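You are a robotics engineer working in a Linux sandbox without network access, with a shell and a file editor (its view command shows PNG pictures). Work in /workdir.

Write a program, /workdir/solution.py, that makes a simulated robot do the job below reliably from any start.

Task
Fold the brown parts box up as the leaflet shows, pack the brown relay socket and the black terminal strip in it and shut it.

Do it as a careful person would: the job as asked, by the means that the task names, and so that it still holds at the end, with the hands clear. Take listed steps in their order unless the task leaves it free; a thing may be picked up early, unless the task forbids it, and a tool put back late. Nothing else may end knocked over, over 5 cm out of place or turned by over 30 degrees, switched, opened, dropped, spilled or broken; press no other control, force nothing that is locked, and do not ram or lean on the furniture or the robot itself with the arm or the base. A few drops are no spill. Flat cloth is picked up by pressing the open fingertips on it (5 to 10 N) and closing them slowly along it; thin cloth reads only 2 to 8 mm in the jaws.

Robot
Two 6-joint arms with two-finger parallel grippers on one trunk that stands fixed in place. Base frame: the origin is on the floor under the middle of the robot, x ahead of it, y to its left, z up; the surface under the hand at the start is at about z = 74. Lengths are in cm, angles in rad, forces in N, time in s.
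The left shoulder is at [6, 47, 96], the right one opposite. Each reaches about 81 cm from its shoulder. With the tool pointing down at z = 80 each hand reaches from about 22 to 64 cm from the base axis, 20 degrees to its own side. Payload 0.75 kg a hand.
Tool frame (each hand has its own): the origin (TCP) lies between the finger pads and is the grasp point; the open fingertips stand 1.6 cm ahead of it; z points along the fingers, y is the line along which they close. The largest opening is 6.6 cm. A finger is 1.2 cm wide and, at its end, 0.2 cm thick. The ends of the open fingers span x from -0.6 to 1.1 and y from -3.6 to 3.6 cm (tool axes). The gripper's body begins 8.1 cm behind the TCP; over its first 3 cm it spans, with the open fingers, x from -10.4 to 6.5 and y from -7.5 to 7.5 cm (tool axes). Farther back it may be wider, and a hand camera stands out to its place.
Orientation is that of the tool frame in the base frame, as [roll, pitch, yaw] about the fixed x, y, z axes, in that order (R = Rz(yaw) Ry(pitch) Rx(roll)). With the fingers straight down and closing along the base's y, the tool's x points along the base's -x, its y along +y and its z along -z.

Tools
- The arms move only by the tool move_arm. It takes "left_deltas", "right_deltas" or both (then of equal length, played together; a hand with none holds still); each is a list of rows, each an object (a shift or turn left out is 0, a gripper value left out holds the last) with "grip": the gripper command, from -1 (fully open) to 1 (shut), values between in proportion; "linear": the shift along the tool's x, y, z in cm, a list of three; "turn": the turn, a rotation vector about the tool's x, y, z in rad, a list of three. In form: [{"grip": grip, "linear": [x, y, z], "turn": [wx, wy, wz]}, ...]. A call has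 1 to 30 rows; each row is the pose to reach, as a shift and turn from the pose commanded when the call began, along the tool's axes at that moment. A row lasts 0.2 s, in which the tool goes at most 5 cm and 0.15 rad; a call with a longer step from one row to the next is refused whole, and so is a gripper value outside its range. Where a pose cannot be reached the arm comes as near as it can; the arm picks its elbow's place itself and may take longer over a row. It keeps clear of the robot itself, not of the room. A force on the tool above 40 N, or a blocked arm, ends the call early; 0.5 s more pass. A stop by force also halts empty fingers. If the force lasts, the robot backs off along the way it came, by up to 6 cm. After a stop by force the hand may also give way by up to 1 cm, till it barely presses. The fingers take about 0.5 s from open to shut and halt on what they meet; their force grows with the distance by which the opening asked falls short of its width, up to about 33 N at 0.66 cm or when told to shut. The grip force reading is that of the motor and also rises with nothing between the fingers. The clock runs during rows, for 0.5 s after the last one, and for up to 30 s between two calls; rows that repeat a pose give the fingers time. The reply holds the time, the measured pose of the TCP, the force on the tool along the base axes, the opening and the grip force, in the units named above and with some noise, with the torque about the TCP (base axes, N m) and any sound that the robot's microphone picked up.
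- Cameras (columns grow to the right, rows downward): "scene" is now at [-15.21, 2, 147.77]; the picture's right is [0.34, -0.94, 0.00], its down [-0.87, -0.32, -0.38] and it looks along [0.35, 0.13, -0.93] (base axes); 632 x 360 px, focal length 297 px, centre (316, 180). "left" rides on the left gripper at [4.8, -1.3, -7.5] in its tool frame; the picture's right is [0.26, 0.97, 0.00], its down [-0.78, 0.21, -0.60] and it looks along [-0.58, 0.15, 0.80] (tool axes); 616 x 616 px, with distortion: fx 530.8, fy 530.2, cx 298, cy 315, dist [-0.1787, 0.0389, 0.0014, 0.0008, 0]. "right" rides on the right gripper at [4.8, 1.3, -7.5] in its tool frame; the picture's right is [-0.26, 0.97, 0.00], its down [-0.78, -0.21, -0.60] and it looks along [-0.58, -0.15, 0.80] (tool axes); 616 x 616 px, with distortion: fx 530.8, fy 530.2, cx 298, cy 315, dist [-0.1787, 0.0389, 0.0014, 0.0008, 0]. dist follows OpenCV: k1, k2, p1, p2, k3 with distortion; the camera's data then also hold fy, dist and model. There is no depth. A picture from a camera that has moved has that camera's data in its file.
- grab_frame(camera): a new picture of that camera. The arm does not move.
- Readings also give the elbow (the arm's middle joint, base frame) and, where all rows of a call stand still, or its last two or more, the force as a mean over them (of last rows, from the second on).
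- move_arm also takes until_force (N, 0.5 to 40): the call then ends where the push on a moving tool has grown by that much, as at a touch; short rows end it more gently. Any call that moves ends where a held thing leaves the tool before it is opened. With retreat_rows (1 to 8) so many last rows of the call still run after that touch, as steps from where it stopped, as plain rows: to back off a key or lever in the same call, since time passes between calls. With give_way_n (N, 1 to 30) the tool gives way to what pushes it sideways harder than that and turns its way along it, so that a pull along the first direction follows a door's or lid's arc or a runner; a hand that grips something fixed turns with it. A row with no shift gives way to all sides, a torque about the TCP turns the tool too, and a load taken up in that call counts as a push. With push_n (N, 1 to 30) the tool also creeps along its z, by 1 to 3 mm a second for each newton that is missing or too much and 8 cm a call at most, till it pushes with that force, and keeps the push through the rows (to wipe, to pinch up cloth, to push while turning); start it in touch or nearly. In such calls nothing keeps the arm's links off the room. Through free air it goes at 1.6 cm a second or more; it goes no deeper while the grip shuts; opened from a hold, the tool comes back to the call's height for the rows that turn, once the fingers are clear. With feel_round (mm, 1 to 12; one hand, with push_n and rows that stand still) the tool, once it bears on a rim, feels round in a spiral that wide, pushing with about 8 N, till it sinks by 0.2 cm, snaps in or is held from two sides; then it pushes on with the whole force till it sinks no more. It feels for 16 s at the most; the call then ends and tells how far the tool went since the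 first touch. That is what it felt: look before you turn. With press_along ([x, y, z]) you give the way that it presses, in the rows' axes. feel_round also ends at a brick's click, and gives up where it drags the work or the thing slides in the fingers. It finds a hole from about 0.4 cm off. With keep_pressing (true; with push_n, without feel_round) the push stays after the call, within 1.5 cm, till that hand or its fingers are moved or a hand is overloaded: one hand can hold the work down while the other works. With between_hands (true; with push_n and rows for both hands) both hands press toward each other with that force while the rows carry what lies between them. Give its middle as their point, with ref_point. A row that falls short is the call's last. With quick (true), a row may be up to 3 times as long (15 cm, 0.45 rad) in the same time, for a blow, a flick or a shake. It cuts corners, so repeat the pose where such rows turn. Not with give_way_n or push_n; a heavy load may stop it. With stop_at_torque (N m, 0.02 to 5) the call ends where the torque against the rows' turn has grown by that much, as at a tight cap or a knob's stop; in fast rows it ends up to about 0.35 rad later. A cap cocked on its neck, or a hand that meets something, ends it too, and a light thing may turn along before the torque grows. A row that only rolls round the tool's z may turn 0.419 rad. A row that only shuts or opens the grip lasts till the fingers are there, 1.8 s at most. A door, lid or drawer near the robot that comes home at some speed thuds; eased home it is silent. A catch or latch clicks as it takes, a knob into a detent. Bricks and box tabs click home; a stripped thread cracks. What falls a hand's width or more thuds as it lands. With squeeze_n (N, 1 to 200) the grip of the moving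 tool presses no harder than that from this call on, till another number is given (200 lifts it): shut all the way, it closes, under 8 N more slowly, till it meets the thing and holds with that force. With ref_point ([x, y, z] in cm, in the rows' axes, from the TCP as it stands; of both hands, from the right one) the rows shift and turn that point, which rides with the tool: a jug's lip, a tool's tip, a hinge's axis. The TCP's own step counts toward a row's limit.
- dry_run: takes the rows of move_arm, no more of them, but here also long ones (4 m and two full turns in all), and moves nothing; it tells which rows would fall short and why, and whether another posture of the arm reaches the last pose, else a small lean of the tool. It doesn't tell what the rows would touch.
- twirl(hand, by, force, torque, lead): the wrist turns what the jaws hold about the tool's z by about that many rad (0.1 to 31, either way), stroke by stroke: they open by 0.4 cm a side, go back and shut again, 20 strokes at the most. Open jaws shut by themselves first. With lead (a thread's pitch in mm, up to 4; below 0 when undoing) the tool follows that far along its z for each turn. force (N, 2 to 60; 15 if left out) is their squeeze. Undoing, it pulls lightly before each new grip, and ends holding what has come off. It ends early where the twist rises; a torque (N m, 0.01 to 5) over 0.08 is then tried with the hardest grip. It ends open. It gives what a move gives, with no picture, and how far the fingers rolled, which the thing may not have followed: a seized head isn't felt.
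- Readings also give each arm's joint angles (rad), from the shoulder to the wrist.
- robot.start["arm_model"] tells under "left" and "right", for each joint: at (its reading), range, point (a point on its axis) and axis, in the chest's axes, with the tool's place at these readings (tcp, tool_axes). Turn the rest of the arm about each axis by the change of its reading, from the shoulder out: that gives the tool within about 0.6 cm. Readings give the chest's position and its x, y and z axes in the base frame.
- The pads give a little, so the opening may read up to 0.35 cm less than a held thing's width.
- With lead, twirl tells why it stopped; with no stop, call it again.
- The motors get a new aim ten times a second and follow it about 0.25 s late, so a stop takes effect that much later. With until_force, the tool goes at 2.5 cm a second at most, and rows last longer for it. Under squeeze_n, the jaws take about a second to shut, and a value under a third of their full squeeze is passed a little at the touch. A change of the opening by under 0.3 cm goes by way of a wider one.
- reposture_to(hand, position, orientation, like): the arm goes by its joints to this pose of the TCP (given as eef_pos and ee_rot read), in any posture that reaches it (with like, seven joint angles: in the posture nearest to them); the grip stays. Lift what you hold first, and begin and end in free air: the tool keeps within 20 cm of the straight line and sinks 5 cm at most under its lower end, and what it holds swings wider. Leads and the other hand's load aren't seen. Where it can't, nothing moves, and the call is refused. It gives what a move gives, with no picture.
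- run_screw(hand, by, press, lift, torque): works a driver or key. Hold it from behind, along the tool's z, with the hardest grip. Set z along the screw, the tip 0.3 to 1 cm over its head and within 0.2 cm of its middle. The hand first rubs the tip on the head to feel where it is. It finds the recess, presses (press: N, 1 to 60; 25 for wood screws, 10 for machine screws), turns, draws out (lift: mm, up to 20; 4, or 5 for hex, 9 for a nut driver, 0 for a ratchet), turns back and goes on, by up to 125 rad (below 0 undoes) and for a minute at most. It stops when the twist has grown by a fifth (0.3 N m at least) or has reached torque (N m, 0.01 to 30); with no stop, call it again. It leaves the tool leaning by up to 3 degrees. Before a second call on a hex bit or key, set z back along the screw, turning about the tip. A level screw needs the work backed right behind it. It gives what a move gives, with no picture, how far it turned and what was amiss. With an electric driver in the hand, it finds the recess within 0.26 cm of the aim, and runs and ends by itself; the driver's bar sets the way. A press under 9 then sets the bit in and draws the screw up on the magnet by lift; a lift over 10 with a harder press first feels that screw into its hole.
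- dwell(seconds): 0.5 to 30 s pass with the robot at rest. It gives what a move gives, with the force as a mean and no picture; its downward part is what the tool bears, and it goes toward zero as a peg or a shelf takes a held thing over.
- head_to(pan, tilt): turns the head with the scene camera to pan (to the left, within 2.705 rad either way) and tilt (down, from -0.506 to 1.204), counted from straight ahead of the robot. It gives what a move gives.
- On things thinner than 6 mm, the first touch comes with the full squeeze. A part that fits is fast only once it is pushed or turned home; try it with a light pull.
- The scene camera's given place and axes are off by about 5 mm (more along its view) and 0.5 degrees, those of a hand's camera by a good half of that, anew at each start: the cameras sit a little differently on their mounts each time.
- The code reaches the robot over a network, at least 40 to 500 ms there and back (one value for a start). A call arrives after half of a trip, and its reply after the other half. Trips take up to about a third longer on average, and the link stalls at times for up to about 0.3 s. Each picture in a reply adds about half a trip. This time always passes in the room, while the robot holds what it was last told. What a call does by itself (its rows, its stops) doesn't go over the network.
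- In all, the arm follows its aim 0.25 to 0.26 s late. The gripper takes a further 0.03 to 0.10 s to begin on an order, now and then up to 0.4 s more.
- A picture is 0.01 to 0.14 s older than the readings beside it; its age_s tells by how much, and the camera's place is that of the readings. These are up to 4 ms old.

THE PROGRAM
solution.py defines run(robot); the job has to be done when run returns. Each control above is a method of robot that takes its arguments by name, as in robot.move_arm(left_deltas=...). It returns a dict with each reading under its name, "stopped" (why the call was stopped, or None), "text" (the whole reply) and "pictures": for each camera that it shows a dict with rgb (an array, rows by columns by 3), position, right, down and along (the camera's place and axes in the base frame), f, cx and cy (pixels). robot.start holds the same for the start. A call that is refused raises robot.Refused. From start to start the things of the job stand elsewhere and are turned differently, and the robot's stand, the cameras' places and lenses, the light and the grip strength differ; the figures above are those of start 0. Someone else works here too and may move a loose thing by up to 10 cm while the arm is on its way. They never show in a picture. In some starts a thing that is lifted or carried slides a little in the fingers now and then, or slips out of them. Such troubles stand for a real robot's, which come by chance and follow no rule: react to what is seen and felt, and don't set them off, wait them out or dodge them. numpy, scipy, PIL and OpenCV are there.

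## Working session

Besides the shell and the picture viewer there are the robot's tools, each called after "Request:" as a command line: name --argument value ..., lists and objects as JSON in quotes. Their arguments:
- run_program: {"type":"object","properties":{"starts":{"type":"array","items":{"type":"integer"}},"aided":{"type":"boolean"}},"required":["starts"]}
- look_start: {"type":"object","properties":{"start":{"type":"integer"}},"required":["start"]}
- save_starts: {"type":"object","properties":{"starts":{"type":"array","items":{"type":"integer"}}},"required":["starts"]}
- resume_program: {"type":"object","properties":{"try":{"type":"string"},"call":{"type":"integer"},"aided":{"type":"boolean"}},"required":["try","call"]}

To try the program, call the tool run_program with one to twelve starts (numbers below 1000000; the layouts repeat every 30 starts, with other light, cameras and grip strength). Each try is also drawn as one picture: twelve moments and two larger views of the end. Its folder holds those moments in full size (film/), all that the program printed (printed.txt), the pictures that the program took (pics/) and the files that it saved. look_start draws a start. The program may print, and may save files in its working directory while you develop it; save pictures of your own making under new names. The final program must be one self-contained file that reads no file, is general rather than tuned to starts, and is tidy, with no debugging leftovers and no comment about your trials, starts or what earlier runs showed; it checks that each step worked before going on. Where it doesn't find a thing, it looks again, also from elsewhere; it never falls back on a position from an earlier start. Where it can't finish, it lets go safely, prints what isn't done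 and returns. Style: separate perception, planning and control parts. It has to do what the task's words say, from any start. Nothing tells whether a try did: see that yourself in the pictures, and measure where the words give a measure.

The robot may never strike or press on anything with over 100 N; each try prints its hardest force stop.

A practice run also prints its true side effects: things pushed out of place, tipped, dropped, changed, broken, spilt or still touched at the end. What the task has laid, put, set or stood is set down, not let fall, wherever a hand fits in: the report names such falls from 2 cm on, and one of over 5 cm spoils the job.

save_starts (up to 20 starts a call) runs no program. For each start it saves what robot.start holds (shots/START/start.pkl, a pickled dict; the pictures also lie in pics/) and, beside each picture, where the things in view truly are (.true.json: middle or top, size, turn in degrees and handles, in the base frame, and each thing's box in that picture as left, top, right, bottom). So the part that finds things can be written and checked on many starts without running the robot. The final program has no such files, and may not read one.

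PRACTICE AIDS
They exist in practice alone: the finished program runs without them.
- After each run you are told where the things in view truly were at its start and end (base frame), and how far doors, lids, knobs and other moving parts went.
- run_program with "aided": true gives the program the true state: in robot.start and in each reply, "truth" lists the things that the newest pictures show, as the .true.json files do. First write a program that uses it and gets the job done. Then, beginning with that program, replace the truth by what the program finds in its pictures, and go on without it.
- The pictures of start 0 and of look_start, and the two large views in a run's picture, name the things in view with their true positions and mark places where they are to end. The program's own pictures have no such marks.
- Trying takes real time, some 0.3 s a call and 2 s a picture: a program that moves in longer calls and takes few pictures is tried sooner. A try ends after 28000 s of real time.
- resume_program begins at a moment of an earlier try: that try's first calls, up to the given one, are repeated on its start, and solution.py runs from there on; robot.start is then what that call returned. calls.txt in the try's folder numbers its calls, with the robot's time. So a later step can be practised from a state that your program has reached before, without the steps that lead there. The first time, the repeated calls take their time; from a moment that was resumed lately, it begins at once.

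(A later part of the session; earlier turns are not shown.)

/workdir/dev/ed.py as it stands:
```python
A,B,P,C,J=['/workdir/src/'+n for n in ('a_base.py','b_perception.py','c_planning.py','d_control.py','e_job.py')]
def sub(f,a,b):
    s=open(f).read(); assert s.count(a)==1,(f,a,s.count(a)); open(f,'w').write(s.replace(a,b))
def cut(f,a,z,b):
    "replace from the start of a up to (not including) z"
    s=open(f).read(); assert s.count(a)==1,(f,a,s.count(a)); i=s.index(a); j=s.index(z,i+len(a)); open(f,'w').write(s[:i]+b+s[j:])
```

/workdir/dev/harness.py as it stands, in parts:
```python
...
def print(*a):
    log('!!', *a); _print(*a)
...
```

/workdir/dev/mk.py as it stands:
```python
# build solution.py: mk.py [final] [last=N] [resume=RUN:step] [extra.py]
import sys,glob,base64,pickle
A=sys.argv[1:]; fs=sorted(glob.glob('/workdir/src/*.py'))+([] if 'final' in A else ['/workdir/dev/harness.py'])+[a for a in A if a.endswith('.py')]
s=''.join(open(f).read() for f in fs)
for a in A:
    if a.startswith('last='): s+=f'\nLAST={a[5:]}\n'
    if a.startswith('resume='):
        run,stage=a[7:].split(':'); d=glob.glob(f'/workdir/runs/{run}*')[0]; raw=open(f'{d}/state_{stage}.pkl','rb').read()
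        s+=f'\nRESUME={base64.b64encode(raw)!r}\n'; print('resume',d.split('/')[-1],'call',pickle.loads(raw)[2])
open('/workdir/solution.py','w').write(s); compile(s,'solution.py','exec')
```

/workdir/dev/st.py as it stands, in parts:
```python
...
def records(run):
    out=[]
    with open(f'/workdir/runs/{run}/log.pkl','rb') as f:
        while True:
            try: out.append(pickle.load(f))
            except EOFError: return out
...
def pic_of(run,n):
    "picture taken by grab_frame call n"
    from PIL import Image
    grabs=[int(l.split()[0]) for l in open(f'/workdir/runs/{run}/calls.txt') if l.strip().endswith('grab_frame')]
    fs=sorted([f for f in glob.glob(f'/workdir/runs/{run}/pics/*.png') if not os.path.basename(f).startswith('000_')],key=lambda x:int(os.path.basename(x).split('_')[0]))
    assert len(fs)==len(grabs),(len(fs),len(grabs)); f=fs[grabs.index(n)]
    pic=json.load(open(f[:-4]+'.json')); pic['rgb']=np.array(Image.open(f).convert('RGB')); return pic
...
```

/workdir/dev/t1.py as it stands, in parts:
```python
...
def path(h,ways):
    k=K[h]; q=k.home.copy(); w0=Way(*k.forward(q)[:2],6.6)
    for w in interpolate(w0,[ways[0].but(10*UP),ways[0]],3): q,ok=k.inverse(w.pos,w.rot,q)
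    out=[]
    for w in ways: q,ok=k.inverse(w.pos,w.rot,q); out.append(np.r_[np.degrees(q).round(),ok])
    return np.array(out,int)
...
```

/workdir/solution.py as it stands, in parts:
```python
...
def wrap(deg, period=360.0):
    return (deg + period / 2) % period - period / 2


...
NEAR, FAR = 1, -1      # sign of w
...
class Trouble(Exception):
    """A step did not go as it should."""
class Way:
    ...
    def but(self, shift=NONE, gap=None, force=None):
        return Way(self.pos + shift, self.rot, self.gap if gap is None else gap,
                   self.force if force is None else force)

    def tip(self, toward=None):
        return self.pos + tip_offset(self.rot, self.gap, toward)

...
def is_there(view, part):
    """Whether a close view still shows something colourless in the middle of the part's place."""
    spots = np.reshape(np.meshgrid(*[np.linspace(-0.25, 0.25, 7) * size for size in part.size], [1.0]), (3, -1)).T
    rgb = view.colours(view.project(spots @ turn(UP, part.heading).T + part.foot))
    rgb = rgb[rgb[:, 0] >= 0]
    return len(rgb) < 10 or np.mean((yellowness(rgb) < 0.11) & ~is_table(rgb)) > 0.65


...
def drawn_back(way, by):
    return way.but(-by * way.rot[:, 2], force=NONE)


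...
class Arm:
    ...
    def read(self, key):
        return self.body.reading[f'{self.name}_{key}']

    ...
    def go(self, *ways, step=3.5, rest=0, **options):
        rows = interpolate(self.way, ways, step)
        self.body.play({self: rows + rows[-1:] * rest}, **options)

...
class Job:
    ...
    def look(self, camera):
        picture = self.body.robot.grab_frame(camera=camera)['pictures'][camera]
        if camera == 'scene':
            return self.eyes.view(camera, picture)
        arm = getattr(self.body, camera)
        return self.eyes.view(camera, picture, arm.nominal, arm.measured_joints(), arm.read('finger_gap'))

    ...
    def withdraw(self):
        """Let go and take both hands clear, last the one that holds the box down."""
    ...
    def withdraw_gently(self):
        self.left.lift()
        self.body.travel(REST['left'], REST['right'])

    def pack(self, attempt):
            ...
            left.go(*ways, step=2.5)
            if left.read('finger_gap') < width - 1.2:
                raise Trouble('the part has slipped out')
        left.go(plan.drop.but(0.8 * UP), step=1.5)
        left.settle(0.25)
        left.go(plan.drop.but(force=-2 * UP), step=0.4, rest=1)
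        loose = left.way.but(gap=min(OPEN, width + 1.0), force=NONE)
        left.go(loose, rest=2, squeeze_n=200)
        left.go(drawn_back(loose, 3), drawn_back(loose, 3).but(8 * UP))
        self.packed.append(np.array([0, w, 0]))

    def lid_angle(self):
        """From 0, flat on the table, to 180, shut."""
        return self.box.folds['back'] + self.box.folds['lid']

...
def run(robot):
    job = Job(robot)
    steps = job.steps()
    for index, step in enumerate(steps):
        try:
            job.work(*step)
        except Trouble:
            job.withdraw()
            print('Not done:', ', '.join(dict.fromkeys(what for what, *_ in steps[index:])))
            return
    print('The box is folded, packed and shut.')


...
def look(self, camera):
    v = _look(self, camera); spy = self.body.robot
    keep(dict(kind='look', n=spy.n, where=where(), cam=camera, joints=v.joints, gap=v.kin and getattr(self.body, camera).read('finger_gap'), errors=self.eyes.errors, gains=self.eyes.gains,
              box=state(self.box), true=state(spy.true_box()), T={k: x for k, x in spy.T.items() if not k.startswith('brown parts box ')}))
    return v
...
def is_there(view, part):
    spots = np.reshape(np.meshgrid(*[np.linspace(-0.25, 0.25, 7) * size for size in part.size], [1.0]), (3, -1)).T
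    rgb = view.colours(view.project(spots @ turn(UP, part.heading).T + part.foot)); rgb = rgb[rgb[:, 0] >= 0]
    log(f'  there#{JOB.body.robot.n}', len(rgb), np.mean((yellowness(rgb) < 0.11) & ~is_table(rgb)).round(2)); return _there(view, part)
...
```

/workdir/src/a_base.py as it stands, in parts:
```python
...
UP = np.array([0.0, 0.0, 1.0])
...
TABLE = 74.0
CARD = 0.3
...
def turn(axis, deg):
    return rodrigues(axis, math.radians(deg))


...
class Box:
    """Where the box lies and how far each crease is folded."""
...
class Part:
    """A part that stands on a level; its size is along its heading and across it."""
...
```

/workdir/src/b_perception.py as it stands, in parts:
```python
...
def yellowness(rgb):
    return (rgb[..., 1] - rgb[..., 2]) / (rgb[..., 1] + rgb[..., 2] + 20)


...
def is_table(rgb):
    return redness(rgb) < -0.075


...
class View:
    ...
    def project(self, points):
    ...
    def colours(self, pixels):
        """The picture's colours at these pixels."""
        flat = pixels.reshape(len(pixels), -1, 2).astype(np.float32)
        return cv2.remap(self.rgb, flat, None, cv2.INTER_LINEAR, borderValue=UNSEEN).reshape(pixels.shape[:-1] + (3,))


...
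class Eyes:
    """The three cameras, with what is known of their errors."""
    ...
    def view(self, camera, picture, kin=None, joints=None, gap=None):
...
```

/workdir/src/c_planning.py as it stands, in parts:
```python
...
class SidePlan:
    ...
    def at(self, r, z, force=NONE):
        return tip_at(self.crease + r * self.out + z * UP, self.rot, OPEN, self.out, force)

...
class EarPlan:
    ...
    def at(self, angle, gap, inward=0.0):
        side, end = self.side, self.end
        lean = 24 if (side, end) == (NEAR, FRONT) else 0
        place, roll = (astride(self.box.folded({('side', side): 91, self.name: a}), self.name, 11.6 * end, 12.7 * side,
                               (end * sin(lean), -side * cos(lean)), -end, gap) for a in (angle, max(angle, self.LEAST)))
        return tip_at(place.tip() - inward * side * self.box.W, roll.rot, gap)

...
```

```bash
cd /workdir && cat > tmp/cnt2.py <<'E'
import sys; sys.path.insert(0,'/workdir/dev')
from st import *
import st
def share(view, part):
    spots = np.reshape(np.meshgrid(*[np.linspace(-0.25, 0.25, 7) * size for size in part.size], [1.0]), (3, -1)).T
    rgb = view.colours(view.project(spots @ turn(UP, part.heading).T + part.foot)); rgb = rgb[rgb[:, 0] >= 0]
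    return np.mean((yellowness(rgb) < 0.11) & ~is_table(rgb)).round(2)
for d in sorted(glob.glob('/workdir/runs/066_start*')+glob.glob('/workdir/runs/063_start*')+glob.glob('/workdir/runs/061_start*')):
    run=os.path.basename(d)
    L=[r for r in records(run) if r['kind']=='look' and r['cam']=='scene']
    P=[r for r in L if r['where'].startswith('loose_parts')]
    S=[r for r in L if r['where']=='confirm<shut']
    out=[]
    for r in [P[0],P[-1],S[0]]:
        e=Eyes(); e.errors=r['errors']; e.gains=r['gains']
        v=e.view('scene',pic_of(run,r['n'])); b=Box(*r['box'])
        out.append([float(share(v,Part(b.at(0.3,w,0),TABLE+CARD,0,(3,3)))) for w in (3.4,-3.4)])
    print(run,*out)
E
python3 tmp/cnt2.py
```

```text
061_start30 [0.0, 0.0] [1.0, 0.0] [1.0, 0.98]
061_start31 [0.0, 0.0] [1.0, 0.0] [1.0, 0.92]
061_start33 [0.0, 0.0] [1.0, 0.0] [1.0, 1.0]
061_start36 [0.0, 0.0] [0.96, 0.0] [0.98, 0.9]
061_start38 [0.0, 0.0] [0.94, 0.0] [0.98, 0.98]
061_start41 [0.0, 0.0] [0.98, 0.0] [1.0, 0.96]
061_start44 [0.0, 0.0] [0.98, 0.0] [0.96, 1.0]
061_start46 [0.0, 0.0] [0.98, 0.0] [1.0, 0.9]
061_start49 [0.0, 0.0] [0.98, 0.0] [1.0, 1.0]
061_start51 [0.0, 0.0] [1.0, 0.0] [1.0, 0.98]
061_start55 [0.0, 0.0] [1.0, 0.0] [1.0, 0.96]
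061_start58 [0.0, 0.0] [1.0, 0.0] [1.0, 1.0]
063_start32 [0.0, 0.0] [1.0, 0.0] [0.98, 1.0]
063_start34 [0.0, 0.0] [1.0, 0.0] [1.0, 0.98]
063_start36 [0.0, 0.0] [0.92, 0.0] [0.94, 0.8]
063_start37 [0.0, 0.0] [1.0, 0.0] [1.0, 1.0]
063_start39 [0.0, 0.0] [1.0, 0.0] [1.0, 0.88]
063_start40 [0.0, 0.0] [1.0, 0.0] [1.0, 0.98]
063_start41 [0.0, 0.0] [0.98, 0.0] [1.0, 0.84]
063_start45 [0.0, 0.0] [1.0, 0.0] [1.0, 1.0]
063_start47 [0.0, 0.0] [1.0, 0.0] [1.0, 0.96]
063_start48 [0.0, 0.0] [1.0, 0.0] [1.0, 1.0]
063_start50 [0.0, 0.0] [1.0, 0.0] [0.98, 1.0]
063_start52 [0.0, 0.0] [1.0, 0.0] [0.9, 1.0]
066_start31 [0.0, 0.0] [1.0, 0.0] [1.0, 0.94]
066_start34 [0.0, 0.0] [1.0, 0.0] [0.98, 1.0]
066_start41 [0.0, 0.0] [1.0, 0.0] [1.0, 0.94]
066_start43 [0.0, 0.0] [1.0, 0.0] [1.0, 1.0]
066_start44 [0.0, 0.0] [0.98, 0.0] [1.0, 1.0]
066_start47 [0.0, 0.0] [0.96, 0.0] [1.0, 0.98]
066_start48 [0.0, 0.0] [1.0, 0.0] [1.0, 1.0]
066_start53 [0.0, 0.0] [1.0, 0.0] [1.0, 1.0]
066_start54 [0.0, 0.0] [1.0, 0.0] [1.0, 1.0]
066_start56 [0.0, 0.0] [0.96, 0.0] [1.0, 1.0]
066_start57 [0.0, 0.0] [1.0, 0.0] [1.0, 1.0]
066_start59 [0.0, 0.0] [1.0, 0.0] [1.0, 1.0]
```

```bash
cd /workdir && python3 - <<'E'
exec(open('/workdir/dev/ed.py').read())
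sub(J,"""        left.go(drawn_back(loose, 3), drawn_back(loose, 3).but(8 * UP))
        self.packed.append(np.array([0, w, 0]))
""","""        left.go(drawn_back(loose, 3), drawn_back(loose, 3).but(8 * UP))
        self.withdraw_gently()
        if not is_there(self.look('scene'), Part(plan.drop.tip(), TABLE + CARD, 0, (3, 3))):
            raise Trouble('the part does not lie where it was put')
        self.packed.append(np.array([0, w, 0]))
""")
sub(B,'''"""Whether a close view still shows something colourless in the middle of the part's place."""''','''"""Whether a view shows something colourless in the middle of the part's place."""''')
sub(J,"""        except Trouble:
            job.withdraw()
            print('Not done:'""","""        except (Trouble, robot.Refused):
            job.withdraw()
            print('Not done:'""")
E
python3 dev/mk.py final && python3 -m pyflakes solution.py; awk 'length>140' solution.py | wc -l; awk '{print length}' solution.py | sort -n | tail -3; grep -n "open(\|print(" solution.py; cp solution.py old/final_a.py
```

```text
1
135
139
141
1351:                print(f'{what}: {trouble}')
1390:                print(trouble)
1434:                print(trouble)
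1880:            print('Not done:', ', '.join(dict.fromkeys(what for what, *_ in steps[index:])))
1882:    print('The box is folded, packed and shut.')
python3.13: No module named pyflakes
```

```bash
cd /workdir && cat > tmp/unused.py <<'E'
import ast,re,collections
s=open('/workdir/solution.py').read(); t=ast.parse(s)
words=collections.Counter(re.findall(r'[A-Za-z_]\w*',s))
names=set()
for n in ast.walk(t):
    if isinstance(n,(ast.FunctionDef,ast.ClassDef)): names.add(n.name)
    if isinstance(n,ast.alias): names.add(n.asname or n.name)
    if isinstance(n,ast.Name) and isinstance(n.ctx,ast.Store): names.add(n.id)
    if isinstance(n,ast.Attribute) and isinstance(n.ctx,ast.Store): names.add(n.attr)
print([n for n in names if words[n]<2])
for f in ast.walk(t):
    if isinstance(f,ast.FunctionDef):
        used={n.id for n in ast.walk(f) if isinstance(n,ast.Name) and isinstance(n.ctx,ast.Load)}
        un=[a.arg for a in f.args.args if a.arg not in used and a.arg!='self']+[n.id for n in ast.walk(f) if isinstance(n,ast.Name) and isinstance(n.ctx,ast.Store) and n.id not in used and n.id!='_']
        if un: print(f.name,un)
E
python3 tmp/unused.py; awk 'length>135 {print NR": "$0}' solution.py; head -3 solution.py
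```

```text
['run']
calibrate ['attempt']
raise_front ['attempt']
raise_back ['attempt']
fold_wing ['attempt']
pack ['attempt']
1340:         return [*[('folding a wing', partial(self.fold_wing, side), partial(self.is_folded, ('wing', side), 85), 4) for side in (NEAR, FAR)],
1475:             count = 2 + math.ceil(max(np.linalg.norm(goal.origin - self.box.origin) / 1.3, abs(wrap(goal.heading - self.box.heading)) / 3))
import math
import re
from contextlib import suppress
```

```bash
cd /workdir && python3 - <<'E'
exec(open('/workdir/dev/ed.py').read())
s=open(A).read()
open(A,'w').write('''"""Folds the parts box as the leaflet shows, packs the two parts in it and shuts it.

Geometry     a model of the blank's panels and of the arms
Perception   fits that model to the pictures and finds the parts
Planning     turns the box's state into waypoints for the hands
Control      plays waypoints on the soft joints
The job      runs the steps, checks each and tries it again if need be
"""
'''+s)
sub(J,"""        return [*[('folding a wing', partial(self.fold_wing, side), partial(self.is_folded, ('wing', side), 85), 4) for side in (NEAR, FAR)],
                ('folding the flap', self.fold_flap, partial(self.is_folded, 'flap', 40), 4)]
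""","""        wings = [('folding a wing', partial(self.fold_wing, side), partial(self.is_folded, ('wing', side), 85), 4)
                 for side in (NEAR, FAR)]
        return wings + [('folding the flap', self.fold_flap, partial(self.is_folded, 'flap', 40), 4)]
""")
sub(J,"""            count = 2 + math.ceil(max(np.linalg.norm(goal.origin - self.box.origin) / 1.3, abs(wrap(goal.heading - self.box.heading)) / 3))
""","""            shift, spin = np.linalg.norm(goal.origin - self.box.origin), abs(wrap(goal.heading - self.box.heading))
            count = 2 + math.ceil(max(shift / 1.3, spin / 3))
""")
E
python3 dev/mk.py && TOL=0.7 timeout 500 python3 dev/dry.py 3 | grep -v "fold_wing.* r~fl" | tail -12; python3 dev/mk.py final && cp solution.py old/final_a.py && python3 -c "import ast;ast.parse(open('/workdir/solution.py').read())" && tail -15 solution.py
```

```text
!! 100 turn_ears [arm.go(*plan.leave())] r~d405:rail=0.5
!! 202 lower_lid<shut [right.go(*plan.raise_back(), step=1)] r~li:brk=-0.1 r~li:d405=-0.1 r~li:rail=-0.1 r~li:stalk=-0.1
!! 203 lower_lid<shut [right.go(*plan.lower_lid(), step=0.5)] r~fl:arm=-0.3 r~li:motor=-0.1 r~fl:motor=-0.1 r~li:rail=-0.1
!! DONE
dry end t 639.9 calls 214
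        self.body.wait(4)
        self.observe(*self.doubts)


def run(robot):
    job = Job(robot)
    steps = job.steps()
    for index, step in enumerate(steps):
        try:
            job.work(*step)
        except (Trouble, robot.Refused):
            job.withdraw()
            print('Not done:', ', '.join(dict.fromkeys(what for what, *_ in steps[index:])))
            return
    print('The box is folded, packed and shut.')
```

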